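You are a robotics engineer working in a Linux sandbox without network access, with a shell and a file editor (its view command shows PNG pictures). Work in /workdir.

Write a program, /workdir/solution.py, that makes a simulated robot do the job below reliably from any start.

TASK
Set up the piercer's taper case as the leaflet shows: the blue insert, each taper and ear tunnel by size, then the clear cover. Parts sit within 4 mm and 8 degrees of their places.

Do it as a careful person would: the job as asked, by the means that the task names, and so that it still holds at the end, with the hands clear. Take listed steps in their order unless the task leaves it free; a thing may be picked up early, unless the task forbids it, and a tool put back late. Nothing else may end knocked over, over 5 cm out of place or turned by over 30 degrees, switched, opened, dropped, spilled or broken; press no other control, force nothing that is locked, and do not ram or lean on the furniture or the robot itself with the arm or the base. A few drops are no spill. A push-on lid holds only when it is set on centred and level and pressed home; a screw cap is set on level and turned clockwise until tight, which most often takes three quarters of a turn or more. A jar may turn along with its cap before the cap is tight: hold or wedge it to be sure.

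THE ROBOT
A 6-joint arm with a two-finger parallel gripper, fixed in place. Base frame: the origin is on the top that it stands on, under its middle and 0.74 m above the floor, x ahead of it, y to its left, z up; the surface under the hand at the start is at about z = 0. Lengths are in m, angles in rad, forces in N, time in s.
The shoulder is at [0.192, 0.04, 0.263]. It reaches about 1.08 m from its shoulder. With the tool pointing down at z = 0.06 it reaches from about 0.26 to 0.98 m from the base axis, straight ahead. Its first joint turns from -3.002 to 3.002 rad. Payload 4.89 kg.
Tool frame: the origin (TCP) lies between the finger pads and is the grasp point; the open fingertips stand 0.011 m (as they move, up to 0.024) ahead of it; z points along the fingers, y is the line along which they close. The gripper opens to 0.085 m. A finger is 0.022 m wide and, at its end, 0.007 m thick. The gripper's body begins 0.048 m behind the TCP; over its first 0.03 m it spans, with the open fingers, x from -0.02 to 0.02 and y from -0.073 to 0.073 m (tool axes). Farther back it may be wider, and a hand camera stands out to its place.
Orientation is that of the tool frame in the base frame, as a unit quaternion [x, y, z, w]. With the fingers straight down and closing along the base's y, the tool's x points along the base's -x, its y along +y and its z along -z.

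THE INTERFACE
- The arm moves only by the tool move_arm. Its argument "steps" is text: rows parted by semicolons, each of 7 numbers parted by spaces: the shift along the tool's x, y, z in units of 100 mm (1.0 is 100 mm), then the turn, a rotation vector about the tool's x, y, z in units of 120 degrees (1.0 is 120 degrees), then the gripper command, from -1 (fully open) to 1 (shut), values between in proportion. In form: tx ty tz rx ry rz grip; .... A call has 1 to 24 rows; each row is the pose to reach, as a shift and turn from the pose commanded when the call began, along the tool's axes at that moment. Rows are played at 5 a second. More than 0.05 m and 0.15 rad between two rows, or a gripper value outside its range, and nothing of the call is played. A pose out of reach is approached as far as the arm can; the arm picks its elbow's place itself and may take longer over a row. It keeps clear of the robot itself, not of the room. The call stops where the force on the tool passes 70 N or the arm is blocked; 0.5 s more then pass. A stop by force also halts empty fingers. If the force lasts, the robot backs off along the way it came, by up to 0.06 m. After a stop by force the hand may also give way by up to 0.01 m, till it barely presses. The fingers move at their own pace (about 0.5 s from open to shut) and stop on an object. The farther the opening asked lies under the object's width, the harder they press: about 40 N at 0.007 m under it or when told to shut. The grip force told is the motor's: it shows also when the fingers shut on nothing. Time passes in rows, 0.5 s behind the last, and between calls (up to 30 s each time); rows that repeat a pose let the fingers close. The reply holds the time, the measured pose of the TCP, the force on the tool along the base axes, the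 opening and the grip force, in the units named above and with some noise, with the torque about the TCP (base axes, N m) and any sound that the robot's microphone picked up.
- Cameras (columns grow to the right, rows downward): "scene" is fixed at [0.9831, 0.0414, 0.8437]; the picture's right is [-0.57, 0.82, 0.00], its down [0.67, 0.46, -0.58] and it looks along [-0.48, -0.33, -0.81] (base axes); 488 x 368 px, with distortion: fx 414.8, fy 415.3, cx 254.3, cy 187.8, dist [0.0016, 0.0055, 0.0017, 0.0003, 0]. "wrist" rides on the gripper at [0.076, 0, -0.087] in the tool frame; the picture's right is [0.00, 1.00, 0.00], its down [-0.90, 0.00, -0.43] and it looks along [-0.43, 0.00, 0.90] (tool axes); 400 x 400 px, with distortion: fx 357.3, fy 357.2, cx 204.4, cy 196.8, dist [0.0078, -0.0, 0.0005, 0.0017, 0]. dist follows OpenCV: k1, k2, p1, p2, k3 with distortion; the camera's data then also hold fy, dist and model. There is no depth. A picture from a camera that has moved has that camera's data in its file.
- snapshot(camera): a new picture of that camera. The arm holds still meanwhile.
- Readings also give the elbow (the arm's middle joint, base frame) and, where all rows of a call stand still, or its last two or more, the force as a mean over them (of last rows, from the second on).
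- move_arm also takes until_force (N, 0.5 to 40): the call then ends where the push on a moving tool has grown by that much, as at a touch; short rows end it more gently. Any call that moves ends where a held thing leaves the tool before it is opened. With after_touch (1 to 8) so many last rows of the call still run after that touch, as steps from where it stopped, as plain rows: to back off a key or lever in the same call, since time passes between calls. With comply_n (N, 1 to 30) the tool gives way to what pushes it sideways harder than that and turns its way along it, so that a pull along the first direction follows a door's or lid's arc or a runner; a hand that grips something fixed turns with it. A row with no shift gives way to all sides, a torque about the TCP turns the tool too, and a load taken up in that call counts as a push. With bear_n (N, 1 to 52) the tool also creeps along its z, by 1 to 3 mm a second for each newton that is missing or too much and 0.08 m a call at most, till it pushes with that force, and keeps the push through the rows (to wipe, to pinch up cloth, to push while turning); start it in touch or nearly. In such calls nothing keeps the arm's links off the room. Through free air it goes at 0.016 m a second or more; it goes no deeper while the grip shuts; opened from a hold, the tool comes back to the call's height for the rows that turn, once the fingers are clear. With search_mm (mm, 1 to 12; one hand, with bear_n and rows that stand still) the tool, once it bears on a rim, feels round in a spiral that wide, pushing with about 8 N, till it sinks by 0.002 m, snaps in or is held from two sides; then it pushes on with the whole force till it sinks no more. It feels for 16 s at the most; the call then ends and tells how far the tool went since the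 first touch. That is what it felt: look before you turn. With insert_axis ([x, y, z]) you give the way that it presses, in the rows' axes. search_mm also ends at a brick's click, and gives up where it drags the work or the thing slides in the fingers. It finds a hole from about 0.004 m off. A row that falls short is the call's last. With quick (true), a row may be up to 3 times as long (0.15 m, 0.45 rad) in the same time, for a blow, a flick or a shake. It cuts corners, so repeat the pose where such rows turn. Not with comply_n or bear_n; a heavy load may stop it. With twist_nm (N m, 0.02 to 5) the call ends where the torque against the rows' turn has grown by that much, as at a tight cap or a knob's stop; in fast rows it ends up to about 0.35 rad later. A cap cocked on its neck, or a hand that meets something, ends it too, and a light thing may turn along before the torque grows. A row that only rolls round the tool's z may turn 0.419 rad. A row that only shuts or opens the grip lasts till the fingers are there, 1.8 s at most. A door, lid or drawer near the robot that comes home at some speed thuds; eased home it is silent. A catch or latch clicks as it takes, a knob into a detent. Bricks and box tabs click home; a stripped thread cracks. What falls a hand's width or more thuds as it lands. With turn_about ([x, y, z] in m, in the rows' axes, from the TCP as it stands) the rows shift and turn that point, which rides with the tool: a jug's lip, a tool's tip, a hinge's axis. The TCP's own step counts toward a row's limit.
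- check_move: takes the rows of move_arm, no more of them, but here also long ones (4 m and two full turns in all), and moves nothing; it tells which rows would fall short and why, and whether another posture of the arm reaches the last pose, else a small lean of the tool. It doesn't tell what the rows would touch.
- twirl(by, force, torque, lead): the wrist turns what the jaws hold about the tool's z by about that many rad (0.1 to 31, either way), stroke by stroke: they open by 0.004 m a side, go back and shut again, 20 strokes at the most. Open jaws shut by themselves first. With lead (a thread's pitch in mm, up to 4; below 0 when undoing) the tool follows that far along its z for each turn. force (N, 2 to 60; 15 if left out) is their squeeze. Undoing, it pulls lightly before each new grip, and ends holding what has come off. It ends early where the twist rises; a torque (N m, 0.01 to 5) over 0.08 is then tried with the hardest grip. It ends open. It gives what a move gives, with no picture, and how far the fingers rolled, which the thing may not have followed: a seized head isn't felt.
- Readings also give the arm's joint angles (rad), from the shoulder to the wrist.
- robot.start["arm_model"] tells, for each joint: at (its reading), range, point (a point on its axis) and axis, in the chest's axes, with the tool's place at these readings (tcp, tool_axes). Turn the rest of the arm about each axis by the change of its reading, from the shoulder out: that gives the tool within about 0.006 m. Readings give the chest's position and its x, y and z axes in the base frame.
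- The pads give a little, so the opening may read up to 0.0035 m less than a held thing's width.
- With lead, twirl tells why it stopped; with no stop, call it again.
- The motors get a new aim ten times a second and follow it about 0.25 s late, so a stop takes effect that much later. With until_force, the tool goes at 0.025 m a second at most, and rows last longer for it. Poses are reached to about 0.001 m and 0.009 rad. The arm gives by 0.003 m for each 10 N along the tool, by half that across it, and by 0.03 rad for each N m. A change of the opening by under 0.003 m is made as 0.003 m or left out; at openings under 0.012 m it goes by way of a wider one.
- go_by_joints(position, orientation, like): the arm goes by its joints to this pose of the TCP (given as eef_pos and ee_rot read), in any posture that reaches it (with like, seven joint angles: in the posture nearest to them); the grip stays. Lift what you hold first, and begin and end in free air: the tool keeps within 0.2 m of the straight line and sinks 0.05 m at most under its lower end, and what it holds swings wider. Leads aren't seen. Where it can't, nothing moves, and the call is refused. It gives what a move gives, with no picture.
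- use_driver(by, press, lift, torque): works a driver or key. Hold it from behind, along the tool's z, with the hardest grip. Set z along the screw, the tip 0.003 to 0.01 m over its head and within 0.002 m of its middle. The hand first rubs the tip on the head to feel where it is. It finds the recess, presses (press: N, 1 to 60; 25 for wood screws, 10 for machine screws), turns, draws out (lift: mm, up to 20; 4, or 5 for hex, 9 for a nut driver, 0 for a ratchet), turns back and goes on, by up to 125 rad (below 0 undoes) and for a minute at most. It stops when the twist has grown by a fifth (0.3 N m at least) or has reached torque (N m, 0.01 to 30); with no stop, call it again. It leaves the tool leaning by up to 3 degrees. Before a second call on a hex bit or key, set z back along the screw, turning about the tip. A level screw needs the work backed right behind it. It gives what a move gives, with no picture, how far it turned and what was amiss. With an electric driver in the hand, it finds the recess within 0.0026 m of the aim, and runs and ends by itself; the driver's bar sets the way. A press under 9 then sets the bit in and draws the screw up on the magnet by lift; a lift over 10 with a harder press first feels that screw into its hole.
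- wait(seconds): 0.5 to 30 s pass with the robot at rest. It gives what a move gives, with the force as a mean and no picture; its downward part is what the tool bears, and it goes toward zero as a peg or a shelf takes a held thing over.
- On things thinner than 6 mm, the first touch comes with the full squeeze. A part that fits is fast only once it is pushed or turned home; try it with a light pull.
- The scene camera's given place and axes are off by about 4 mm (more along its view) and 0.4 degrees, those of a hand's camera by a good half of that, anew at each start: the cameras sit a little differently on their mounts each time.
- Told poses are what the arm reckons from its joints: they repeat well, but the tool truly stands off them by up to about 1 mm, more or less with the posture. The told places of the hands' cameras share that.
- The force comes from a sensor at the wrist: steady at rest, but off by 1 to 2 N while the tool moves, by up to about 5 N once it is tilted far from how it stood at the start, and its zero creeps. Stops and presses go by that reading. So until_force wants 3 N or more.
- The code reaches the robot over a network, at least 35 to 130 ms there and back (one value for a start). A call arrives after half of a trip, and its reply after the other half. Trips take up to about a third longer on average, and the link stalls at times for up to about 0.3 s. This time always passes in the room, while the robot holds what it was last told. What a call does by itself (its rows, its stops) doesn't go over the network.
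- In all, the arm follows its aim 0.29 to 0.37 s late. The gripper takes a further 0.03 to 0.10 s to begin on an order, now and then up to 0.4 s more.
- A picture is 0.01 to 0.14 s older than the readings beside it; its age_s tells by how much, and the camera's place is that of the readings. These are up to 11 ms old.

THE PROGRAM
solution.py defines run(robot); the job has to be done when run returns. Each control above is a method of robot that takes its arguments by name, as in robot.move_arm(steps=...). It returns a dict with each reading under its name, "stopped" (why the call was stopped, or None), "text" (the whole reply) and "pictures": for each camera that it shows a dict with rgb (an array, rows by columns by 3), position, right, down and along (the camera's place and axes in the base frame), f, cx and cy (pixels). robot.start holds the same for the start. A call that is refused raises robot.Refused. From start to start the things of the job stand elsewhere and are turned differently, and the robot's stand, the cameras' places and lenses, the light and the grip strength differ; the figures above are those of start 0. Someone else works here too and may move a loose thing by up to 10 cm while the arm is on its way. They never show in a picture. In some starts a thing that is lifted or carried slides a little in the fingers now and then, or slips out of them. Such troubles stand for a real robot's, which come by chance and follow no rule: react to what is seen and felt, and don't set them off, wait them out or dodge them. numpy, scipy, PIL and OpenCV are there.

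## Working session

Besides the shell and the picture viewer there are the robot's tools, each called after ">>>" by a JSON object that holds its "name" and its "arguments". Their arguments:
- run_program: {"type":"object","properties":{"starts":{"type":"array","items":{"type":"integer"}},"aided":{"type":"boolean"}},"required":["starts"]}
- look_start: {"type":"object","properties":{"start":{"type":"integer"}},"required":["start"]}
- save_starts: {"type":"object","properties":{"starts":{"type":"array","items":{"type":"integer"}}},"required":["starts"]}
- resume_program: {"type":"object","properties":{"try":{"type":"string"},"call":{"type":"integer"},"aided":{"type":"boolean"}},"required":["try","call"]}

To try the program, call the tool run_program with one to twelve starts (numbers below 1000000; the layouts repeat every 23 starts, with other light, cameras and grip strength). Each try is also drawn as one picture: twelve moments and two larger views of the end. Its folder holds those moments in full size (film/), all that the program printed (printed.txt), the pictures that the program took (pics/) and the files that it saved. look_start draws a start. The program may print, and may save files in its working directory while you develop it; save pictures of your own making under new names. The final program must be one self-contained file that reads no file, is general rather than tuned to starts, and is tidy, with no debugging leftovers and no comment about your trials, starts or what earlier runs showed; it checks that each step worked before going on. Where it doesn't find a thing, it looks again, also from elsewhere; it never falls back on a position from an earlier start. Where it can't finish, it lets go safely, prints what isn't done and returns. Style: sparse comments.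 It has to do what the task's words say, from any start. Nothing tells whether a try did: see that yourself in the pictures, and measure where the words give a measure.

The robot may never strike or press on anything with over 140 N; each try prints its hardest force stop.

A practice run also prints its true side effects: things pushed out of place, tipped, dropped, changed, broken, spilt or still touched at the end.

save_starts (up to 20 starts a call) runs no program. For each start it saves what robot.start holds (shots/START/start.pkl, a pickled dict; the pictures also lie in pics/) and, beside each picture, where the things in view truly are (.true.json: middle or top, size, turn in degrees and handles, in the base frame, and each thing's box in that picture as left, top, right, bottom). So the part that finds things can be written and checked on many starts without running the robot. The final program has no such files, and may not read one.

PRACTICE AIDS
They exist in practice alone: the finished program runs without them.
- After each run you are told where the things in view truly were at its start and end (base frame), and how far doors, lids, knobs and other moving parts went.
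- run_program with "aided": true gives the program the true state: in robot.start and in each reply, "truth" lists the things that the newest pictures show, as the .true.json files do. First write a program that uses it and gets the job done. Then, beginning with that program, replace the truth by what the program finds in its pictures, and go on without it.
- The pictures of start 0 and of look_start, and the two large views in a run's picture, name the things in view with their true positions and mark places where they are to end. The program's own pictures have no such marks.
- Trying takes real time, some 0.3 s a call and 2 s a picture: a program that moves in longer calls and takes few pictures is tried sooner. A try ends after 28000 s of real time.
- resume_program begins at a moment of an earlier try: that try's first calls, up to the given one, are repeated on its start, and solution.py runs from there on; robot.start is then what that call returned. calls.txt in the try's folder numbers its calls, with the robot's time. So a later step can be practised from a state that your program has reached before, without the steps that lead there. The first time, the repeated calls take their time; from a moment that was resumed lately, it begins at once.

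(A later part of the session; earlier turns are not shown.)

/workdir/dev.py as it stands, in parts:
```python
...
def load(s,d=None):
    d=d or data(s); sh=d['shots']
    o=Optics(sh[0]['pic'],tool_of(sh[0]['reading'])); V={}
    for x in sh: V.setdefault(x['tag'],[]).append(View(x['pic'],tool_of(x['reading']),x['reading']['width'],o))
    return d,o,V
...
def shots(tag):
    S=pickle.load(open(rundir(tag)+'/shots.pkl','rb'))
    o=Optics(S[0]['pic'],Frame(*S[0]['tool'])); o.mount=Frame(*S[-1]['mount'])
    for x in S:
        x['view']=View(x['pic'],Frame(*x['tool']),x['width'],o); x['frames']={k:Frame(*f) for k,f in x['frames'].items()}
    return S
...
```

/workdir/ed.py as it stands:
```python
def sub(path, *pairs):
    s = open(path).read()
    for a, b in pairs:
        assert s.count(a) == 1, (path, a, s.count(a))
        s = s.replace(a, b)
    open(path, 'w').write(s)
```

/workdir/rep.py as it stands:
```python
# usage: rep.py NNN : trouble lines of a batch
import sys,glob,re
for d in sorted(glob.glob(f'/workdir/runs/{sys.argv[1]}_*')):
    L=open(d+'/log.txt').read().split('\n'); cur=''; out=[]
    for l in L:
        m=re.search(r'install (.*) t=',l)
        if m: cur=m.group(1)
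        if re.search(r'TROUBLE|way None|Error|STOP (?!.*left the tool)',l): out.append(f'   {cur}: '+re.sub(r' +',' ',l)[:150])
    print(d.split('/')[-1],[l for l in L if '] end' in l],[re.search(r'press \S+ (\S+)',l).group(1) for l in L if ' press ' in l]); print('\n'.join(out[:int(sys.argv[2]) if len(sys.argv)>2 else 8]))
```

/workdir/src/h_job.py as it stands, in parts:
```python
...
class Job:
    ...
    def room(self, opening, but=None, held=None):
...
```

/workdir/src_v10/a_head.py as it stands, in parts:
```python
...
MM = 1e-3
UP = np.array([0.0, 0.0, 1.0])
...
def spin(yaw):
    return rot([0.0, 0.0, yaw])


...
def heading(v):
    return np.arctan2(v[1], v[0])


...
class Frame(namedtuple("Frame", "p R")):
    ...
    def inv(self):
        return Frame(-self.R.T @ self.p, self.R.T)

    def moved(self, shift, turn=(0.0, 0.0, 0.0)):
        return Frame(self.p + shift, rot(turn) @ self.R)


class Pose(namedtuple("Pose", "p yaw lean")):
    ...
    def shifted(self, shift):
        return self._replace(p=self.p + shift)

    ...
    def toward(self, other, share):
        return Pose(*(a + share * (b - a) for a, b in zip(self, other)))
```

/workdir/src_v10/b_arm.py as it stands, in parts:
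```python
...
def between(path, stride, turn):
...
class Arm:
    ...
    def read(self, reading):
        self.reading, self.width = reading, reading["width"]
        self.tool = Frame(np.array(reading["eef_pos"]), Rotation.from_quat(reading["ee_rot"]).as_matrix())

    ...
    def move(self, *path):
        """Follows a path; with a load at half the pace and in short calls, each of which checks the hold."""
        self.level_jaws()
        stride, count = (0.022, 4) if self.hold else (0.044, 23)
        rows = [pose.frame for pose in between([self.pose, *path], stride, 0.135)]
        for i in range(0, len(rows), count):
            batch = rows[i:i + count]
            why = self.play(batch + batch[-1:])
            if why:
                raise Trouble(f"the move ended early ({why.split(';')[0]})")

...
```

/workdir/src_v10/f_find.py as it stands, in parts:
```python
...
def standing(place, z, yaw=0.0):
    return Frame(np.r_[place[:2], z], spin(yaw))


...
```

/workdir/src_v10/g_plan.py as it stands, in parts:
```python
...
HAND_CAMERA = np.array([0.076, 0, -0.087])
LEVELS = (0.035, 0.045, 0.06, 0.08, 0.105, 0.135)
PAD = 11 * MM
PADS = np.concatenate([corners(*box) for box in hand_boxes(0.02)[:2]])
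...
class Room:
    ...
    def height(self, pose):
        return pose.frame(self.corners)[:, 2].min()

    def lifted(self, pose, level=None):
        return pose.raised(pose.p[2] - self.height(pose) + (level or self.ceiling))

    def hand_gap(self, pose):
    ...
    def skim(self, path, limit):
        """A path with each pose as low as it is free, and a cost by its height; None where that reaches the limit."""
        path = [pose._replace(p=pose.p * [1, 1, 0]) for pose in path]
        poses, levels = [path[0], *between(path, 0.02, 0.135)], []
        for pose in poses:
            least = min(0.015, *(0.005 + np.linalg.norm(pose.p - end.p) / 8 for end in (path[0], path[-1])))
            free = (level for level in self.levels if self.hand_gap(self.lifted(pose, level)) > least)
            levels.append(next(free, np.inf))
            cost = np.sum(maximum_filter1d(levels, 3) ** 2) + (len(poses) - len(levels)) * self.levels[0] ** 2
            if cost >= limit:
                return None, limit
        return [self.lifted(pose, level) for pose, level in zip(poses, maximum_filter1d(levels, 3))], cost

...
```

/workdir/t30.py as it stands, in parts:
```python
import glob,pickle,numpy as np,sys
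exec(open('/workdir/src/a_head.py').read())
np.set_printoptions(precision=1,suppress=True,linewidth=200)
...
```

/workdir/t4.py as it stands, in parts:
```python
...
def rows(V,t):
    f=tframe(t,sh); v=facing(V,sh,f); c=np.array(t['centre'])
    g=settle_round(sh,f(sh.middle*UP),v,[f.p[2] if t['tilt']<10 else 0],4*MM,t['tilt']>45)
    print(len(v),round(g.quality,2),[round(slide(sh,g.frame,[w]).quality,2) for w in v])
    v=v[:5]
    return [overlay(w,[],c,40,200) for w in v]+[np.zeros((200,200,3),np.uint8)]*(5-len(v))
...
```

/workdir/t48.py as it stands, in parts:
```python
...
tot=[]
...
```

```bash
cd /workdir; python3 rep.py 045 5 | cut -c1-170
```

```text
045_start186 ['[5155] end 10402.3 cpu=1671'] ['0.4', '-0.3']
   10 mm ear tunnel: [570] TROUBLE in install : the 10 mm ear tunnel does not stay in its place w 85.1 at [ 778.8 -233.2 144.9]
   10 mm ear tunnel: [611] TROUBLE in install : the 10 mm ear tunnel does not stay in its place w 85.1 at [ 793.3 -231.4 145. ]
   10 mm ear tunnel: [656] TROUBLE in install : the 10 mm ear tunnel does not stay in its place w 85.1 at [ 763.1 -231.6 145.4]
   12 mm ear tunnel: [696] TROUBLE in install : the 12 mm ear tunnel does not stay in its place w 84.7 at [ 745.9 -234.2 145. ]
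   12 mm ear tunnel: [737] TROUBLE in install : the 12 mm ear tunnel does not stay in its place w 85.1 at [ 761.9 -230.9 144.7]
045_start187 ['[636] end 1210.7 cpu=69'] ['0.5', '-0.2', '-0.2']
   insert: [69] TROUBLE in place : the load slipped w 1.3 at [ 722.9 -286.1 74.7]
   16 mm ear tunnel: [444] TROUBLE in pick : the 16 mm ear tunnel is no longer where it was w 30.7 at [ 322.5 -225.5 60.9]
045_start188 ['[610] end 1113.6 cpu=68'] ['0.2', '0.7', '0.3']
   10 mm ear tunnel: [312] TROUBLE in place : the load slipped w 0.0 at [ 720. -313.8 60.1]
045_start189 ['[4781] end 8669.8 cpu=940'] ['0.2', '-0.5']
   12 mm ear tunnel: [343] TROUBLE in pick : the 12 mm ear tunnel is no longer where it was w 26.5 at [ 440.5 -133.1 60.8]
   10 mm ear tunnel: [661] TROUBLE in install : the 10 mm ear tunnel does not stay in its place w 85.3 at [ 647.2 -215.5 145.8]
   10 mm ear tunnel: [690] TROUBLE in install : the 10 mm ear tunnel does not stay in its place w 85.3 at [ 659.8 -223.8 144.6]
   10 mm ear tunnel: [727] TROUBLE in install : the 10 mm ear tunnel does not stay in its place w 85.3 at [ 636.2 -203.2 144.6]
   12 mm ear tunnel: [756] TROUBLE in install : the 12 mm ear tunnel does not stay in its place w 84.7 at [ 622.3 -194.8 144.9]
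045_start190 ['[6390] end 12777.4 cpu=1584'] ['0.6', '-0.0']
   10 mm ear tunnel: [323] TROUBLE in feel : the load slipped w 0.0 at [ 686.7 -134.2 44.8]
   14 mm ear tunnel: [382] STOP None | ["out of reach, approached as far as the arm can: row 18 (row 18: the arm would meet the robot's body; short by 0.006 m and 0.0 rad
   14 mm ear tunnel: [382] TROUBLE in pick : something is in the way w 28.3 at [ 194.2 -175.3 78.4]
   10 mm ear tunnel: [623] TROUBLE in install : the 10 mm ear tunnel does not stay in its place w 85.2 at [ 688.3 -191.7 144.6]
   10 mm ear tunnel: [667] TROUBLE in install : the 10 mm ear tunnel does not stay in its place w 85.2 at [ 703.9 -191. 145.1]
045_start191 ['[605] end 1152.7 cpu=60'] ['-0.0', '-0.3', '-0.1']

045_start192 ['[597] end 1099.7 cpu=70'] ['-0.3', '-0.3', '-0.1']

045_start193 ['[612] end 1157.5 cpu=79'] ['0.1', '0.1', '-0.1']

045_start194 ['[776] end 1494.0 cpu=76'] ['-0.3', '0.1', '-0.1']
   14 mm ear tunnel: [368] TROUBLE in pick : the 14 mm ear tunnel is no longer where it was w 28.4 at [333.9 -51.2 60.8]
   14 mm ear tunnel: [399] TROUBLE in place : the load slipped w 0.0 at [308.3 -36.5 62.9]
   20 mm ear tunnel: [531] TROUBLE in place : the load slipped w 0.0 at [461.7 -85. 60.8]
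045_start195 ['[542] end 1008.7 cpu=56'] ['-0.1', '-0.6', '-0.2']

045_start196 ['[556] end 1048.0 cpu=56'] ['0.6', '-0.0', '1.7']

045_start197 ['[576] end 1064.8 cpu=63'] ['0.6', '0.3', '-0.2']
```

```bash
cd /workdir; for s in 186 190; do n=$(grep -n "install 10 mm ear" runs/045_start$s/log.txt | head -1 | cut -d: -f1); sed -n "$((n-4)),$((n+30))p" runs/045_start$s/log.txt | cut -c1-190; echo; done
```

```text
[288]   opening 27.7 -> 28.0 0.0
[289]   released
[295]  track insert True q 0.64 (691.5,-220.6,11.5) yaw -179.5 tilt 0.2 err [ 0.5  0.4 -0.5] true yaw -180.0 tilt 0
[295]  seated 20 mm taper True q 0.56 (604.4,-221.0,46.1) tilt 1 err [ 0.4 -0.   0.1] true tilt 0 off [ 1.8 -0.3  0.4]
[295] install 10 mm ear tunnel t=557.1 cpu=44
[301]   settle 10 mm ear tunnel q 0.62 (439.2,-243.8,14.0) tilt 0 err [0.2 0.2 0. ] true tilt 0
[301]  located 10 mm ear tunnel (439.2,-243.8,14.0) tilt 0 err [0.2 0.2 0. ] true tilt 0
[303]  track cover True q 0.59 (383.8,-376.7,58.0) yaw 160.0 tilt 0.0 err [ 0.8 -0.7  0. ] true yaw 160.0 tilt 0
[303]  pick 10 mm ear tunnel t=569.9 cpu=45
[303]   chose (439.2,-243.8,31.5) yaw -90 lean 0 gap 16.3
[306]   track 10 mm ear tunnel True q 0.52 (439.3,-243.8,14.0) tilt 0 err [0.3 0.2 0. ] true tilt 0
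[309]   opening 0.0 -> 13.6 41.8
[309]  place 10 mm ear tunnel t=582.8 cpu=45
[309]   chose (778.4,-173.8,29.7) yaw -90 lean 0 gap 6.1
[309]   way (21, 'level 35')
[316]   hold slid 0.0 [ 0.2 -0.  25.7] lean 0.2 w 13.6 (778.0,-174.7,42.9) tilt 0 err [-0.   0.3 -0.1] true tilt 0
[316]   track case True q 0.67 (689.8,-199.0,7.0) yaw -179.6 tilt 0.3 err [-0.2 -0.  -0. ] true yaw -180.0 tilt 0
[318]   hold slid 0.0 [ 0.2 -0.  25.7] lean 0.2 w 13.6 (778.2,-174.2,47.7) tilt 0 err [ 0.2  0.8 -0.3] true tilt 0
[318]   track case True q 0.72 (690.0,-198.8,7.0) yaw -179.6 tilt 0.3 err [-0.   0.2 -0. ] true yaw -180.0 tilt 0
[320]   feel 4 off [-0.  -0.3  0.2] mrad [ 2.9 -5.6 -0.1] F [0.4, 0.3, -0.2] T [-0.06, 0.05, 0.0]
[321]   opening 19.6 -> 19.2 0.0
[322]   released
[328]  track case True q 0.73 (690.1,-199.0,7.0) yaw -179.6 tilt 0.3 err [ 0.1 -0.  -0. ] true yaw -180.0 tilt 0
[328]  seated 10 mm ear tunnel True q 0.75 (778.1,-174.9,11.7) tilt 2 err [ 0.1  0.1 -0.3] true tilt 0 off [-0.4  0.5 -0.2]
[328] install 12 mm ear tunnel t=612.8 cpu=46
[334]   settle 12 mm ear tunnel q 0.71 (494.3,-191.2,14.0) tilt 0 err [ 0.3 -0.2  0. ] true tilt 0
[334]  located 12 mm ear tunnel (494.3,-191.2,14.0) tilt 0 err [ 0.3 -0.2  0. ] true tilt 0
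[336]  track cover True q 0.59 (383.5,-377.1,58.0) yaw 160.1 tilt 0.0 err [ 0.5 -1.1  0. ] true yaw 160.0 tilt 0
[336]  pick 12 mm ear tunnel t=626.4 cpu=47
[336]   chose (494.3,-191.2,31.5) yaw -90 lean 0 gap 21.0
[339]   track 12 mm ear tunnel True q 0.59 (493.7,-191.1,14.0) tilt 0 err [-0.3 -0.1  0. ] true tilt 0
[342]   opening 0.0 -> 15.7 42.2
[342]  place 12 mm ear tunnel t=639.2 cpu=47
[342]   chose (745.8,-174.7,29.7) yaw -115 lean 0 gap 0.7
[342]   way (15, 'level 35')

[291]   opening 27.1 -> 27.1 0.0
[292]   released
[298]  track insert True q 0.75 (599.2,-179.6,11.5) yaw 179.7 tilt 0.2 err [ 0.2 -0.6 -0.5] true yaw 180.0 tilt 0
[298]  seated 20 mm taper True q 0.62 (513.2,-178.1,45.9) tilt 1 err [ 0.2 -0.1 -0.1] true tilt 0 off [ 0.4 -0.9  0.3]
[298] install 10 mm ear tunnel t=587.8 cpu=46
[304]   settle 10 mm ear tunnel q 0.76 (333.9,-168.7,14.0) tilt 0 err [-0.1  0.3  0. ] true tilt 0
[304]  located 10 mm ear tunnel (333.9,-168.7,14.0) tilt 0 err [-0.1  0.3  0. ] true tilt 0
[306]  track cover True q 0.38 (279.2,-349.7,58.0) yaw 174.5 tilt 0.0 err [ 1.2  0.3 -0. ] true yaw -5.0 tilt 0
[306]  pick 10 mm ear tunnel t=601.3 cpu=46
[306]   chose (335.0,-168.4,32.4) yaw 15 lean -5 gap 19.6
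[309]   track 10 mm ear tunnel True q 0.58 (333.9,-168.6,14.0) tilt 0 err [-0.1  0.4  0. ] true tilt 0
[312]   opening 0.0 -> 13.2 43.7
[312]  place 10 mm ear tunnel t=615.6 cpu=47
[312]   chose (686.6,-135.1,30.2) yaw -90 lean -5 gap 6.5
[312]   way (25, 'level 35')
[320]   hold slid 0.0 [-1.4 -0.  26.2] lean -5.2 w 13.2 (686.1,-133.9,42.9) tilt 0 err [ 0.1  0.1 -0.1] true tilt 0
[320]   track case True q 0.71 (598.2,-156.5,7.0) yaw 179.8 tilt 0.3 err [ 0.2  0.5 -0. ] true yaw 180.0 tilt 0
[322]   hold slid 0.0 [-1.4 -0.  26.2] lean -5.2 w 13.2 (686.7,-133.0,47.6) tilt 0 err [-0.3 -0.  -0.4] true tilt 0
[322]   track case True q 0.71 (598.3,-156.5,7.0) yaw 179.7 tilt 0.3 err [ 0.3  0.5 -0. ] true yaw 180.0 tilt 0
[323]   STOP stopped in row 7: the held thing left the tool; the commanded pose is now the measured one | [] F [0.3, -0.3, 0.3] T [0.04, 0.05, 0.0]
[323]   TROUBLE in feel : the load slipped w 0.0 at [ 686.7 -134.2   44.8]
[324] opening 14.0 -> 13.9 0.0
[325] released
[325] install 10 mm ear tunnel t=636.2 cpu=48
[331]   settle 10 mm ear tunnel q 0.67 (686.6,-132.6,12.0) tilt 0 err [-0.4  0.4  0. ] true tilt 0
[331]  located 10 mm ear tunnel (686.6,-132.6,12.0) tilt 0 err [-0.4  0.4  0. ] true tilt 0
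[337]  track case True q 0.78 (598.2,-156.6,7.0) yaw 179.8 tilt 0.3 err [ 0.2  0.4 -0. ] true yaw 180.0 tilt 0
[337]  seated 10 mm ear tunnel True q 0.69 (686.6,-132.6,11.9) tilt 3 err [-0.4  0.4 -0.1] true tilt 0 off [ 0.1 -0.1 -0.1]
[337] install 12 mm ear tunnel t=656.2 cpu=48
[343]   settle 12 mm ear tunnel q 0.74 (508.4,-32.1,8.0) tilt 0 err [-0.6 -0.1  0. ] true tilt 0
[343]  located 12 mm ear tunnel (508.4,-32.1,8.0) tilt 0 err [-0.6 -0.1  0. ] true tilt 0
[345]  track cover True q 0.38 (279.1,-349.7,58.0) yaw 174.5 tilt 0.0 err [ 1.1  0.3 -0. ] true yaw -5.0 tilt 0
[345]  pick 12 mm ear tunnel t=670.7 cpu=49
[345]   chose (508.4,-32.1,25.5) yaw 90 lean 0 gap 15.0
[348]   track 12 mm ear tunnel True q 0.66 (508.8,-32.0,8.0) tilt 0 err [-0.2  0.   0. ] true tilt 0
```

```bash
cd /workdir; for s in 186 189 190; do n=$(grep -n "review" runs/045_start$s/log.txt | head -1 | cut -d: -f1); sed -n "$((n-3)),$((n+22))p" runs/045_start$s/log.txt | cut -c1-170; echo; done
```

```text
[481]   released
[487]  track case True q 0.75 (690.2,-198.5,7.0) yaw -179.6 tilt 0.3 err [ 0.2  0.5 -0. ] true yaw -180.0 tilt 0
[487]  seated 20 mm ear tunnel True q 0.43 (604.8,-175.3,12.2) tilt 1 err [ 0.8 -0.3  0.2] true tilt 0 off [-0.9  0.3  0.2]
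[487] review t=885.5 cpu=55
[493]  located case (690.2,-198.8,7.0) yaw -179.6 tilt 0.0 err [0.2 0.2 0. ] true yaw -180.0 tilt 0
[499]  track insert True q 0.59 (691.0,-222.2,11.5) yaw -179.3 tilt 1.9 err [-0.  -1.2 -0.5] true yaw -180.0 tilt 0
[499]  seated 10 mm taper True q 0.45 (779.0,-220.0,38.4) tilt 2 err [ 1.   0.  -0.6] true tilt 0 off [-0.  -0.4 -0.2]
[499]  track insert True q 0.58 (691.0,-222.2,11.5) yaw -179.3 tilt 1.9 err [-0.  -1.2 -0.5] true yaw -180.0 tilt 0
[499]  seated 12 mm taper True q 0.51 (746.7,-221.2,39.9) tilt 3 err [ 0.7 -0.2 -0.1] true tilt 0 off [-0.   0.9 -0.1]
[499]  track insert True q 0.58 (691.0,-222.2,11.5) yaw -179.3 tilt 1.9 err [-0.  -1.2 -0.5] true yaw -180.0 tilt 0
[499]  seated 14 mm taper True q 0.38 (712.9,-220.9,41.3) tilt 2 err [-0.1 -0.9 -0.7] true tilt 0 off [ 0.3 -0.2 -0.1]
[499]  track insert True q 0.58 (691.0,-222.2,11.5) yaw -179.3 tilt 1.9 err [-0.  -1.2 -0.5] true yaw -180.0 tilt 0
[499]  seated 16 mm taper True q 0.25 (678.2,-221.3,42.7) tilt 3 err [ 0.2 -0.3 -0.3] true tilt 0 off [ 0.1  0.1 -0.1]
[499]  track insert True q 0.58 (691.0,-222.2,11.5) yaw -179.3 tilt 1.9 err [-0.  -1.2 -0.5] true yaw -180.0 tilt 0
[499]  seated 18 mm taper True q 0.40 (641.2,-221.5,44.2) tilt 2 err [ 0.2 -0.5 -0.8] true tilt 0 off [ 0.9 -0.8 -0.1]
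[499]  track insert True q 0.58 (691.0,-222.2,11.5) yaw -179.3 tilt 1.9 err [-0.  -1.2 -0.5] true yaw -180.0 tilt 0
[499]  seated 20 mm taper True q 0.48 (604.2,-222.1,45.5) tilt 2 err [ 0.2 -1.1 -0.5] true tilt 0 off [ 0.5 -2.1 -0.1]
[499]  track case True q 0.74 (690.1,-198.8,7.0) yaw -179.6 tilt 6.7 err [ 0.1  0.2 -0. ] true yaw -180.0 tilt 0
[499]  seated 10 mm ear tunnel False q 0.60 (779.0,-174.6,11.5) tilt 12 err [ 1.   0.4 -0.5] true tilt 0 off [-1.   0.4 -0.3]
[505]  track case True q 0.71 (689.9,-199.2,7.0) yaw -179.5 tilt 6.7 err [-0.1 -0.2 -0. ] true yaw -180.0 tilt 0
[505]  seated 10 mm ear tunnel False q 0.75 (779.0,-174.6,11.5) tilt 12 err [ 1.   0.4 -0.5] true tilt 0 off [-1.3  0.1 -0.3]
[505]  track case True q 0.74 (690.1,-198.8,7.0) yaw -179.6 tilt 6.7 err [ 0.1  0.2 -0. ] true yaw -180.0 tilt 0
[505]  seated 12 mm ear tunnel False q 0.65 (747.5,-173.9,11.6) tilt 18 err [ 1.5  0.1 -0.4] true tilt 0 off [-1.6 -0.2 -0.1]
[511]  track case True q 0.70 (690.1,-199.0,7.0) yaw -179.5 tilt 6.7 err [ 0.1 -0.  -0. ] true yaw -180.0 tilt 0
[511]  seated 12 mm ear tunnel False q 0.70 (747.5,-173.9,11.6) tilt 18 err [ 1.5  0.1 -0.4] true tilt 0 off [-1.6 -0.4 -0.1]
[511]  track case True q 0.74 (690.1,-198.8,7.0) yaw -179.6 tilt 6.7 err [ 0.1  0.2 -0. ] true yaw -180.0 tilt 0

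[573]   released
[579]  track case True q 0.78 (602.4,-131.5,7.0) yaw 139.4 tilt 0.4 err [-0.6  0.5 -0. ] true yaw 139.0 tilt 0
[579]  seated 20 mm ear tunnel True q 0.45 (553.0,-56.9,11.8) tilt 1 err [ 0.   0.1 -0.2] true tilt 0 off [ 0.  -0.4 -0.2]
[579] review t=1043.6 cpu=69
[585]  located case (602.3,-131.3,7.0) yaw 139.4 tilt 0.0 err [-0.7  0.7  0. ] true yaw 139.0 tilt 0
[591]  track insert True q 0.54 (588.0,-149.3,11.5) yaw 140.0 tilt 2.2 err [-1.  -0.3 -0.5] true yaw 139.0 tilt 0
[591]  seated 10 mm taper True q 0.45 (655.8,-205.0,38.5) tilt 3 err [-0.2  1.  -0.5] true tilt 0 off [ 0.  -0.1 -0.1]
[591]  track insert True q 0.54 (588.0,-149.3,11.5) yaw 140.0 tilt 2.2 err [-1.  -0.3 -0.5] true yaw 139.0 tilt 0
[591]  seated 12 mm taper True q 0.50 (631.5,-185.1,39.9) tilt 3 err [-0.5 -0.1 -0.1] true tilt 0 off [-0.3  0.7 -0.1]
[591]  track insert True q 0.54 (588.0,-149.3,11.5) yaw 139.9 tilt 2.2 err [-1.  -0.3 -0.5] true yaw 139.0 tilt 0
[591]  seated 14 mm taper True q 0.37 (605.6,-163.0,41.5) tilt 3 err [-0.4  1.  -0.5] true tilt 0 off [-0.1 -0.1  0.1]
[591]  track insert True q 0.54 (588.0,-149.3,11.5) yaw 140.0 tilt 2.2 err [-1.  -0.3 -0.5] true yaw 139.0 tilt 0
[591]  seated 16 mm taper True q 0.22 (578.8,-139.6,42.6) tilt 3 err [-0.2  0.4 -0.4] true tilt 0 off [ 0.7 -0.7 -0.2]
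[591]  track insert True q 0.54 (588.0,-149.3,11.5) yaw 140.0 tilt 2.2 err [-1.  -0.3 -0.5] true yaw 139.0 tilt 0
[591]  seated 18 mm taper True q 0.46 (551.9,-116.5,44.1) tilt 2 err [-0.1  0.5 -0.9] true tilt 0 off [ 0.2 -1.7 -0.1]
[591]  track insert True q 0.54 (588.0,-149.3,11.5) yaw 140.0 tilt 2.2 err [-1.  -0.3 -0.5] true yaw 139.0 tilt 0
[591]  seated 20 mm taper True q 0.54 (523.3,-92.6,45.3) tilt 3 err [-0.7  0.4 -0.7] true tilt 0 off [ 0.3 -2.8 -0.3]
[591]  track case True q 0.78 (602.5,-131.2,7.0) yaw 139.5 tilt 7.7 err [-0.5  0.8 -0. ] true yaw 139.0 tilt 0
[591]  seated 10 mm ear tunnel False q 0.69 (684.7,-169.7,11.5) tilt 14 err [-1.3  1.3 -0.5] true tilt 0 off [ 0.2  0.  -0.3]
[597]  track case True q 0.76 (602.5,-131.6,7.0) yaw 139.6 tilt 7.7 err [-0.5  0.4 -0. ] true yaw 139.0 tilt 0
[597]  seated 10 mm ear tunnel False q 0.78 (684.7,-169.7,11.5) tilt 14 err [-1.3  1.3 -0.5] true tilt 0 off [ 0.4 -0.2 -0.3]
[597]  track case True q 0.78 (602.5,-131.2,7.0) yaw 139.5 tilt 7.7 err [-0.5  0.8 -0. ] true yaw 139.0 tilt 0
[597]  seated 12 mm ear tunnel False q 0.68 (659.7,-148.9,11.2) tilt 20 err [-1.3  2.1 -0.8] true tilt 0 off [ 0.7  0.2 -0.3]
[603]  track case True q 0.77 (602.5,-131.3,7.0) yaw 139.5 tilt 7.7 err [-0.5  0.7 -0. ] true yaw 139.0 tilt 0
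[603]  seated 12 mm ear tunnel False q 0.75 (659.7,-148.9,11.2) tilt 20 err [-1.3  2.1 -0.8] true tilt 0 off [ 0.8  0.1 -0.3]
[603]  track case True q 0.78 (602.5,-131.2,7.0) yaw 139.5 tilt 7.7 err [-0.5  0.8 -0. ] true yaw 139.0 tilt 0

[534]   released
[540]  track case True q 0.83 (600.8,-157.2,7.0) yaw 179.4 tilt 0.3 err [-0.2 -0.2 -0. ] true yaw 180.0 tilt 0
[540]  seated 20 mm ear tunnel True q 0.46 (515.2,-132.4,12.4) tilt 1 err [0.2 0.6 0.4] true tilt 0 off [-0.3  0.1  0.4]
[540] review t=1042.9 cpu=61
[546]  located case (600.6,-156.8,7.0) yaw 179.4 tilt 0.0 err [-0.4  0.2 -0. ] true yaw 180.0 tilt 0
[552]  track insert True q 0.83 (601.1,-179.5,11.5) yaw 179.7 tilt 1.9 err [ 0.1 -0.5 -0.5] true yaw 180.0 tilt 0
[552]  seated 10 mm taper True q 0.43 (689.6,-179.7,38.7) tilt 2 err [-0.4 -0.7 -0.3] true tilt 0 off [-0.8  0.3  0.1]
[552]  track insert True q 0.83 (601.1,-179.5,11.5) yaw 179.7 tilt 1.9 err [ 0.1 -0.5 -0.5] true yaw 180.0 tilt 0
[552]  seated 12 mm taper True q 0.54 (656.8,-179.1,40.1) tilt 3 err [-0.2 -0.1  0.1] true tilt 0 off [-0.1  0.4  0.1]
[552]  track insert True q 0.83 (601.1,-179.5,11.5) yaw 179.7 tilt 1.9 err [ 0.1 -0.5 -0.5] true yaw 180.0 tilt 0
[552]  seated 14 mm taper True q 0.37 (622.8,-179.3,41.5) tilt 3 err [-0.2 -0.3 -0.5] true tilt 0 off [0.1 1.1 0.1]
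[552]  track insert True q 0.83 (601.1,-179.5,11.5) yaw 179.7 tilt 1.9 err [ 0.1 -0.5 -0.5] true yaw 180.0 tilt 0
[552]  seated 16 mm taper True q 0.22 (587.4,-179.1,42.8) tilt 3 err [-0.6 -0.1 -0.2] true tilt 0 off [ 1.   0.9 -0. ]
[552]  track insert True q 0.83 (601.1,-179.5,11.5) yaw 179.7 tilt 1.9 err [ 0.1 -0.5 -0.5] true yaw 180.0 tilt 0
[552]  seated 18 mm taper True q 0.40 (551.8,-178.8,44.4) tilt 2 err [-0.2  0.2 -0.6] true tilt 0 off [ 0.6 -0.7  0.2]
[552]  track insert True q 0.83 (601.1,-179.5,11.5) yaw 179.7 tilt 1.9 err [ 0.1 -0.5 -0.5] true yaw 180.0 tilt 0
[552]  seated 20 mm taper True q 0.58 (514.6,-178.4,45.6) tilt 2 err [-0.4 -0.4 -0.4] true tilt 0 off [ 0.7 -0.5 -0.1]
[552]  track case True q 0.84 (600.9,-157.0,7.0) yaw 179.6 tilt 6.7 err [-0.1 -0.  -0. ] true yaw 180.0 tilt 0
[552]  seated 10 mm ear tunnel False q 0.59 (689.4,-133.4,11.7) tilt 12 err [ 0.4 -0.4 -0.3] true tilt 0 off [ 0.1 -0.1 -0.2]
[558]  track case True q 0.80 (600.7,-156.5,7.0) yaw 179.5 tilt 6.7 err [-0.3  0.5 -0. ] true yaw 180.0 tilt 0
[558]  seated 10 mm ear tunnel False q 0.67 (689.4,-133.4,11.7) tilt 12 err [ 0.4 -0.4 -0.3] true tilt 0 off [-0.1  0.3 -0.2]
[558]  track case True q 0.84 (600.9,-157.0,7.0) yaw 179.6 tilt 6.7 err [-0.1 -0.  -0. ] true yaw 180.0 tilt 0
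[558]  seated 12 mm ear tunnel False q 0.72 (657.4,-132.8,11.7) tilt 18 err [ 0.4  0.2 -0.3] true tilt 0 off [-0.4 -0.6  0.1]
[564]  track case True q 0.81 (600.6,-156.7,7.0) yaw 179.4 tilt 6.7 err [-0.4  0.3 -0. ] true yaw 180.0 tilt 0
[564]  seated 12 mm ear tunnel False q 0.72 (657.4,-132.8,11.7) tilt 18 err [ 0.4  0.2 -0.3] true tilt 0 off [-0.6 -0.5  0.1]
[564]  track case True q 0.84 (600.9,-157.0,7.0) yaw 179.6 tilt 6.7 err [-0.1 -0.  -0. ] true yaw 180.0 tilt 0
```

```bash
cd /workdir; ls -la runs/045_start186/shots.pkl runs/045_start191/shots.pkl; cat > t51.py <<'E'
import pickle,numpy as np,sys
for tag in ('045_start191','045_start197','044_start183','041_start180'):
    S=pickle.load(open(f'runs/{tag}/shots.pkl','rb'))
    out=[]
    for x in S[::14]+S[-1:]:
        if 'case' in x['frames']:
            R=x['frames']['case'][1]; out.append('%.0e'%np.abs(R@R.T-np.eye(3)).max())
    print(tag,out)
E
python3 t51.py; grep -n "def tilt" -A3 src/*.py
```

```text
-rw-r--r-- 1 agent agent 1010283130 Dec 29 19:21 runs/045_start186/shots.pkl
-rw-r--r-- 1 agent agent   87561404 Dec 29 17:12 runs/045_start191/shots.pkl
045_start191 ['3e-16', '1e-15', '8e-13', '5e-11', '9e-08', '9e-06', '9e-06', '9e-06', '9e-06', '9e-06', '9e-06', '4e-03']
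045_start197 ['3e-16', '2e-15', '1e-12', '6e-11', '1e-07', '1e-05', '1e-05', '1e-05', '1e-05', '1e-05', '5e-03', '6e-03']
044_start183 ['3e-16', '5e-16', '4e-16', '3e-15', '8e-15', '1e-14', '1e-14', '1e-14', '1e-14', '1e-14', '6e-12', '6e-12']
041_start180 ['2e-16', '7e-16', '2e-15', '3e-15', '4e-15', '7e-15', '7e-15', '7e-15', '7e-15', '7e-15', '3e-12', '3e-12']
src/f_find.py:11:def tilt(frame):
src/f_find.py-12-    return np.arccos(np.clip(frame.R[2, 2], -1, 1))
src/f_find.py-13-
src/f_find.py-14-
```

```bash
cd /workdir; python3 - <<'E'
from ed import sub
sub('src/a_head.py',("""        return Frame(-self.R.T @ self.p, self.R.T)
""","""        back = np.linalg.inv(self.R)  # the transpose would let rounding errors grow from one product to the next
        return Frame(-back @ self.p, back)
"""))
E
cat > t52.py <<'E'
from dev import *
a=standing([.6,-.2],0,1.);b=a@Frame(np.array([0,.022,.004]),spin(.01))
rng=np.random.default_rng(0)
for k in range(2000):
    f=a.moved(rng.normal(size=3)*1e-4,[0,0,rng.normal()*.01]); ch=f@a.inv(); b=ch@b; a=f
    if k%7==0: f=standing(a.p,0,heading(a.R[:,0])); b=f@a.inv()@b; a=f
    f=b.moved(rng.normal(size=3)*1e-4,[0,0,rng.normal()*.01]); ch=f@b.inv(); a=ch@a; b=f
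print(np.abs(a.R@a.R.T-np.eye(3)).max(),np.abs(b.R@b.R.T-np.eye(3)).max())
E
python3 t52.py
grep -n "TRUTH" runs/045_start189/log.txt | cut -c1-150 | grep -E "taper|case|insert" | head -20; rm runs/045_start1{86,89,90}/shots.pkl; df -h /workdir | tail -1
```

```text
3.3306690738754696e-16 8.43769498715119e-15
576:[910] TRUTH case moved [0.603, -0.132, 0.007] -> [0.588, -0.133, 0.007] tilt 0
577:[910] TRUTH insert moved [0.589, -0.149, 0.012] -> [0.573, -0.149, 0.012] tilt 1
578:[910] TRUTH 10 mm taper moved [0.656, -0.206, 0.039] -> [0.629, -0.212, 0.039] tilt 10
580:[910] TRUTH 12 mm taper moved [0.632, -0.185, 0.04] -> [0.612, -0.189, 0.04] tilt 0
582:[910] TRUTH 14 mm taper moved [0.606, -0.164, 0.042] -> [0.589, -0.165, 0.042] tilt 0
583:[910] TRUTH 16 mm taper moved [0.579, -0.14, 0.043] -> [0.564, -0.139, 0.043] tilt 0
585:[910] TRUTH 18 mm taper moved [0.552, -0.117, 0.045] -> [0.539, -0.113, 0.045] tilt 0
587:[910] TRUTH 20 mm taper moved [0.524, -0.093, 0.046] -> [0.514, -0.087, 0.046] tilt 0
589:[911] TRUTH case moved [0.588, -0.133, 0.007] -> [0.568, -0.13, 0.007] tilt 0
590:[911] TRUTH insert moved [0.573, -0.149, 0.012] -> [0.551, -0.144, 0.012] tilt 1
591:[911] TRUTH 10 mm taper moved [0.629, -0.212, 0.039] -> [0.6, -0.213, 0.039] tilt 10
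593:[911] TRUTH 12 mm taper moved [0.612, -0.189, 0.04] -> [0.586, -0.188, 0.04] tilt 0
595:[911] TRUTH 14 mm taper moved [0.589, -0.165, 0.042] -> [0.565, -0.162, 0.042] tilt 0
596:[911] TRUTH 16 mm taper moved [0.564, -0.139, 0.043] -> [0.544, -0.133, 0.043] tilt 0
598:[911] TRUTH 18 mm taper moved [0.539, -0.113, 0.045] -> [0.522, -0.105, 0.045] tilt 0
600:[911] TRUTH 20 mm taper moved [0.514, -0.087, 0.046] -> [0.499, -0.076, 0.046] tilt 0
602:[912] TRUTH case moved [0.568, -0.13, 0.007] -> [0.559, -0.126, 0.007] tilt 0
603:[912] TRUTH insert moved [0.551, -0.144, 0.012] -> [0.541, -0.139, 0.012] tilt 1
604:[912] TRUTH 10 mm taper moved [0.6, -0.213, 0.039] -> [0.587, -0.211, 0.039] tilt 10
606:[912] TRUTH 12 mm taper moved [0.586, -0.188, 0.04] -> [0.574, -0.186, 0.04] tilt 0
/dev/vda        252G   24G   58G  29% /
```

```bash
cd /workdir; sed -n 560,578p runs/045_start189/log.txt | cut -c1-190; echo; grep -n "TRUTH" runs/045_start186/log.txt | cut -c1-150 | grep -E " case" | head -5; grep -h "way (" runs/045_start19[1-7]/log.txt runs/045_start18[78]/log.txt| sed 's/.*way (//' | awk -F, '{print $1}' | sort -n | uniq -c | tr '\n' ';'
```

```text
[890]   feel 4 off [ 0.6 -0.7  9.9] mrad [-1.4 -1.8  1.4] F [0.2, -0.1, -0.5] T [0.01, 0.06, -0.02]
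[892]   hold slid 0.0 [ 0.2  0.  24.8] lean 0.1 w 17.7 (633.7,-126.8,47.5) tilt 0 err [-0.3  1.2 -0.5] true tilt 0
[892]   track case True q 0.62 (602.4,-131.4,7.0) yaw 139.4 tilt 7.7 err [-0.6  0.6 -0. ] true yaw 139.0 tilt 0
[894]   feel 4 off [ 0.6 -0.3  9.9] mrad [1.4 5.8 1.4] F [0.2, 0.0, 1.2] T [-0.07, 0.08, -0.02]
[896]   hold slid 0.0 [ 0.2  0.  24.8] lean 0.1 w 17.7 (634.6,-127.4,46.4) tilt 0 err [-0.4  1.6  0.4] true tilt 0
[896]   track case True q 0.61 (602.4,-131.2,7.0) yaw 139.5 tilt 7.7 err [-0.6  0.8 -0. ] true yaw 139.0 tilt 0
[898]   feel 4 off [ 0.4 -0.4 10.8] mrad [-5.1 -0.4  1.4] F [0.0, 0.7, 1.8] T [-0.19, 0.08, 0.01]
[900]   hold slid 0.0 [ 0.2  0.  24.8] lean 0.1 w 17.7 (634.5,-126.7,45.8) tilt 0 err [-0.5  1.3 -0.2] true tilt 1
[900]   track case True q 0.61 (602.4,-131.3,7.0) yaw 139.4 tilt 7.7 err [-0.6  0.7 -0. ] true yaw 139.0 tilt 0
[902]   feel 4 off [ 0.  -0.3 10.3] mrad [-5.8 -2.2  1.4] F [-0.2, 0.2, 1.0] T [-0.06, 0.0, 0.01]
[904]   hold slid 0.0 [ 0.2  0.  24.8] lean 0.1 w 17.7 (635.1,-126.8,46.9) tilt 0 err [-0.9  1.2 -0.1] true tilt 1
[904]   track case True q 0.61 (602.6,-131.0,7.0) yaw 139.4 tilt 7.7 err [-0.4  1.  -0. ] true yaw 139.0 tilt 0
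[906]   feel 4 off [-0.4  0.   9.5] mrad [-5.8 -2.2 -4.9] F [0.6, 0.2, 0.7] T [-0.04, 0.12, -0.01]
[906]   TROUBLE in place : the 14 mm ear tunnel does not go in w 17.7 at [ 636.1 -128.5   38.3]
[906] chose (540.1,-260.1,24.8) yaw -30 lean 0 gap 14.5
[906] way (28, 'level 35')
[910] TRUTH case moved [0.603, -0.132, 0.007] -> [0.588, -0.133, 0.007] tilt 0
[910] TRUTH insert moved [0.589, -0.149, 0.012] -> [0.573, -0.149, 0.012] tilt 1
[910] TRUTH 10 mm taper moved [0.656, -0.206, 0.039] -> [0.629, -0.212, 0.039] tilt 10

776:[1627]   TRUTH case moved [0.69, -0.199, 0.007] -> [0.683, -0.199, 0.007] tilt 0
1325:[2875]   TRUTH case moved [0.682, -0.198, 0.007] -> [0.677, -0.199, 0.007] tilt 0
      2 8;      2 9;      1 10;      4 11;      8 12;      9 13;      7 14;      7 15;      6 16;     10 17;     12 18;      8 19;      7 20;      8 21;      4 22;      8 23;      3 24;      4 25;      1 26;      3 27;      2 28;      1 30;      1 31;      1 32;      1 34;      2 35;      3 36;      2 37;      1 38;      1 44;      1 45;      1 49;      1 51;      1 53;      2 54;      1 55;      1 56;
```

```bash
cd /workdir; grep "TRUTH" runs/045_start19[1-7]/log.txt runs/045_start18[78]/log.txt | cut -c10-160; cat t48.py
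```

```text
start192/log.txt:[394]  TRUTH 14 mm ear tunnel moved [0.54, -0.08, 0.014] -> [0.54, -0.082, 0.008] tilt 180
start194/log.txt:[367]   TRUTH 14 mm ear tunnel moved [0.332, -0.054, 0.008] -> [0.253, -0.033, 0.008] tilt 0
start194/log.txt:[685]  TRUTH 20 mm ear tunnel moved [0.54, -0.2, 0.015] -> [0.544, -0.202, 0.008] tilt 0
start187/log.txt:[443]   TRUTH 16 mm ear tunnel moved [0.322, -0.226, 0.008] -> [0.254, -0.18, 0.008] tilt 0
start188/log.txt:[354]  TRUTH 10 mm ear tunnel moved [0.56, -0.079, 0.016] -> [0.56, -0.079, 0.008] tilt 0
from dev import *
import re
tot=[]
for d in sorted(sum((glob.glob(f'runs/{a}*/log.txt') for a in sys.argv[1:]),[])):
    txt=open(d).read(); X=shots(d.split('/')[1]); print(d)
    for m in re.finditer(r'pick ([^\n]*?) t=[^\n]*\n(?:[^\n]*chose nothing\n)*[^\n]*chose \((.*?)\) yaw (\S+) lean (\S+)[^\n]*\n(?:(?![^\n]*(?:TROUBLE|pick ))[^\n]*\n)*?\[(\d+)\] +place [^\n]*\n[^\n]*chose \((.*?)\) yaw (\S+) lean (\S+) gap (\S+)',txt):
        name=m.group(1); call=int(m.group(5))
        k=[i for i,x in enumerate(X) if x['call']>call][0]
        if X[k]['load']!=name: continue
        j=job_at(X,k); t=[p for p in j.parts if p.name==name][0]; j.load=t; j.held=Frame(*X[k]['grip'])
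        x0=[y for y in X if y.get('spots') is not None][0]
        j.rack.shape.add_cups(x0['frames']['rack'].inv()([x0['frames'][p.name].p for p in j.tapers]))
        P=lambda a,b,c: Pose(np.array(a.split(','),float)*MM,np.radians(float(b)),np.radians(float(c)))
        a,b=P(*m.group(2,3,4)),P(*m.group(6,7,8))
        room=j.room(X[k]['width'],held=j.held); t0=time.process_time(); w=room.low_route(a,b); dt=time.process_time()-t0
        lv=w and [round(room.height(p)*1e3) for p in w]
        print(f'  {name:18s} {dt:.1f}s gap {m.group(9):>5}',w and ''.join(str(np.argmin(np.abs(np.array(LEVELS)*1e3-l))) for l in lv))
```

```bash
cd /workdir; python3 - <<'E'
s=open('t48.py').read()
s=s[:s.index("        lv=w")]+'''        rows=[w[0],*between(w,0.022,0.135)]
        def mix(a,b,u): return a.toward(b,u)
        fine=[mix(p,q,u) for p,q in zip(rows,rows[1:]) for u in np.arange(8)/8]+[rows[-1]]*12
        cur=fine[0]; act=[]
        for f in fine: cur=cur.toward(f,1-np.exp(-0.025/0.2)); act.append(cur)
        g0=[room.hand_gap(f) for f in fine[::2]]; g1=[room.hand_gap(f) for f in act[::2]]
        tot.append((min(g0),min(g1)))
        if min(g1)<0.006: print(f'  {name:18s} seat gap {m.group(9):>5} line {min(g0)*1e3:.1f} lagged {min(g1)*1e3:.1f} at {np.argmin(g1)}/{len(g1)}')
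t=np.array(tot)*1e3; print(len(t),np.percentile(t,[0,5,25,50],axis=0))
'''
s=s.replace("txt=open(d).read(); X","txt=open(d).read()\n    if not os.path.exists(d.replace('log.txt','shots.pkl')): continue\n    X")
open('t53.py','w').write(s)
E
time python3 t53.py 044 045
```

```text
runs/044_start1004/log.txt
runs/044_start1009/log.txt
runs/044_start171/log.txt
runs/044_start183/log.txt
runs/044_start184/log.txt
runs/044_start185/log.txt
  14 mm ear tunnel   seat gap   2.0 line 11.4 lagged -0.2 at 76/94
runs/045_start187/log.txt
runs/045_start188/log.txt
runs/045_start191/log.txt
runs/045_start192/log.txt
runs/045_start193/log.txt
runs/045_start194/log.txt
runs/045_start195/log.txt
runs/045_start196/log.txt
runs/045_start197/log.txt
211 [[ 6.03 -0.24]
 [ 8.29  9.08]
 [12.14 12.76]
 [17.1  17.21]]
real	2m40.176s
user	2m37.436s
sys	0m0.858s
```

```bash
cd /workdir; python3 - <<'E'
from ed import sub
sub('src/b_arm.py',('''        """Follows a path; with a load at half the pace and in short calls, each of which checks the hold."""
''','''        """Follows a path and lingers at its bends; with a load slowly and in short calls, which check the hold."""
'''),("""stride, 0.135)]
        for i in range(0, len(rows), count):""","""stride, 0.135)]
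        bends = np.linalg.norm(np.diff([row.p for row in [self.tool, *rows]], 2, axis=0), axis=1) > 0.7 * stride
        rows = [row for row, bend in zip(rows, [*bends, False]) for _ in range(1 + bend)]
        for i in range(0, len(rows), count):"""))
s=open('t53.py').read()
s=s.replace("        def mix","        bends=np.linalg.norm(np.diff([r.p for r in rows],2,axis=0),axis=1)>0.7*0.022\n        rows=[r for r,b in zip(rows,[False,*bends,False]) for _ in range(1+b)]\n        def mix")
open('t53.py','w').write(s)
E
awk 'length>120' src/[a-h]_*.py; python3 t53.py 044_start185 044_start184; ./build.sh
```

```text
runs/044_start184/log.txt
runs/044_start185/log.txt
  14 mm ear tunnel   seat gap   2.0 line 11.4 lagged -0.2 at 80/98
28 [[ 6.1  -0.24]
 [ 7.65  7.69]
 [10.88 11.21]
 [14.8  15.73]]
1741 solution.py
```

```bash
cd /workdir; sed "s/        if min(g1)<0.006: print/        if min(g1)<0.002: [print(p.p*1e3,round(np.degrees(p.yaw)),round(room.height(p)*1e3),round(room.hand_gap(p)*1e3,1)) for p in rows[-9:]]; print('act',act[2*np.argmin(g1)])\n        if min(g1)<0.006: print/" t53.py > t54.py; python3 t54.py 044_start185
```

```text
runs/044_start185/log.txt
[535.61 -98.69  73.94] -158 48 35.0
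[544.95 -96.13  86.44] -156 60 33.3
[554.3  -93.57  96.44] -153 70 27.9
[563.64 -91.01 106.44] -151 80 26.6
[582.33 -85.88 106.44] -146 80 13.8
[601.02 -80.75 106.44] -141 80 14.9
[619.71 -75.63 106.44] -136 80 22.6
[629.06 -73.06  96.44] -133 70 16.3
[638.4  -70.5   86.44] -131 60 23.3
act Pose(p=array([ 0.58, -0.09,  0.11]), yaw=np.float64(-2.5346286601196693), lean=np.float64(0.17453292519943295))
  14 mm ear tunnel   seat gap   2.0 line 11.4 lagged -0.2 at 80/98
14 [[ 7.74 -0.24]
 [ 8.64  4.99]
 [10.3  10.39]
 [12.82 13.04]]
```

```bash
cd /workdir; python3 - <<'E'
from ed import sub
sub('src/g_plan.py',("self.hand_gap(self.lifted(pose, level)) > least)","self.hand_gap(self.lifted(pose, level - HEADROOM)) > least)"),
("LEVELS = (0.035, 0.045, 0.06, 0.08, 0.105, 0.135)\n","LEVELS, HEADROOM = (0.035, 0.045, 0.06, 0.08, 0.105, 0.135), 9 * MM\n"))
s=open('t53.py').read()
s=s.replace("g1=[room.hand_gap(f) for f in act[::2]]","g1=[room.hand_gap(f.shifted(-4*MM*UP)) for f in act[::2]]; lv.append(np.mean([room.height(p) for p in w])); ln.append(len(w))").replace("tot=[]","tot=[];lv=[];ln=[]")+"print(np.percentile(lv,[50,75,90,100]),np.percentile(ln,[50,75,90,100]))\n"
open('t53.py','w').write(s)
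E
awk 'length>120' src/[a-h]_*.py; time python3 t53.py 044 045; ./build.sh
```

```text
runs/044_start1004/log.txt
runs/044_start1009/log.txt
runs/044_start171/log.txt
runs/044_start183/log.txt
runs/044_start184/log.txt
runs/044_start185/log.txt
runs/045_start187/log.txt
runs/045_start188/log.txt
runs/045_start191/log.txt
runs/045_start192/log.txt
runs/045_start193/log.txt
runs/045_start194/log.txt
runs/045_start195/log.txt
runs/045_start196/log.txt
runs/045_start197/log.txt
211 [[ 7.88  7.15]
 [ 9.78  9.72]
 [13.89 14.1 ]
 [18.3  17.42]]
[0.04 0.04 0.05 0.08] [19. 23. 35. 56.]
1741 solution.py
real	2m55.254s
user	2m54.631s
sys	0m0.675s
```

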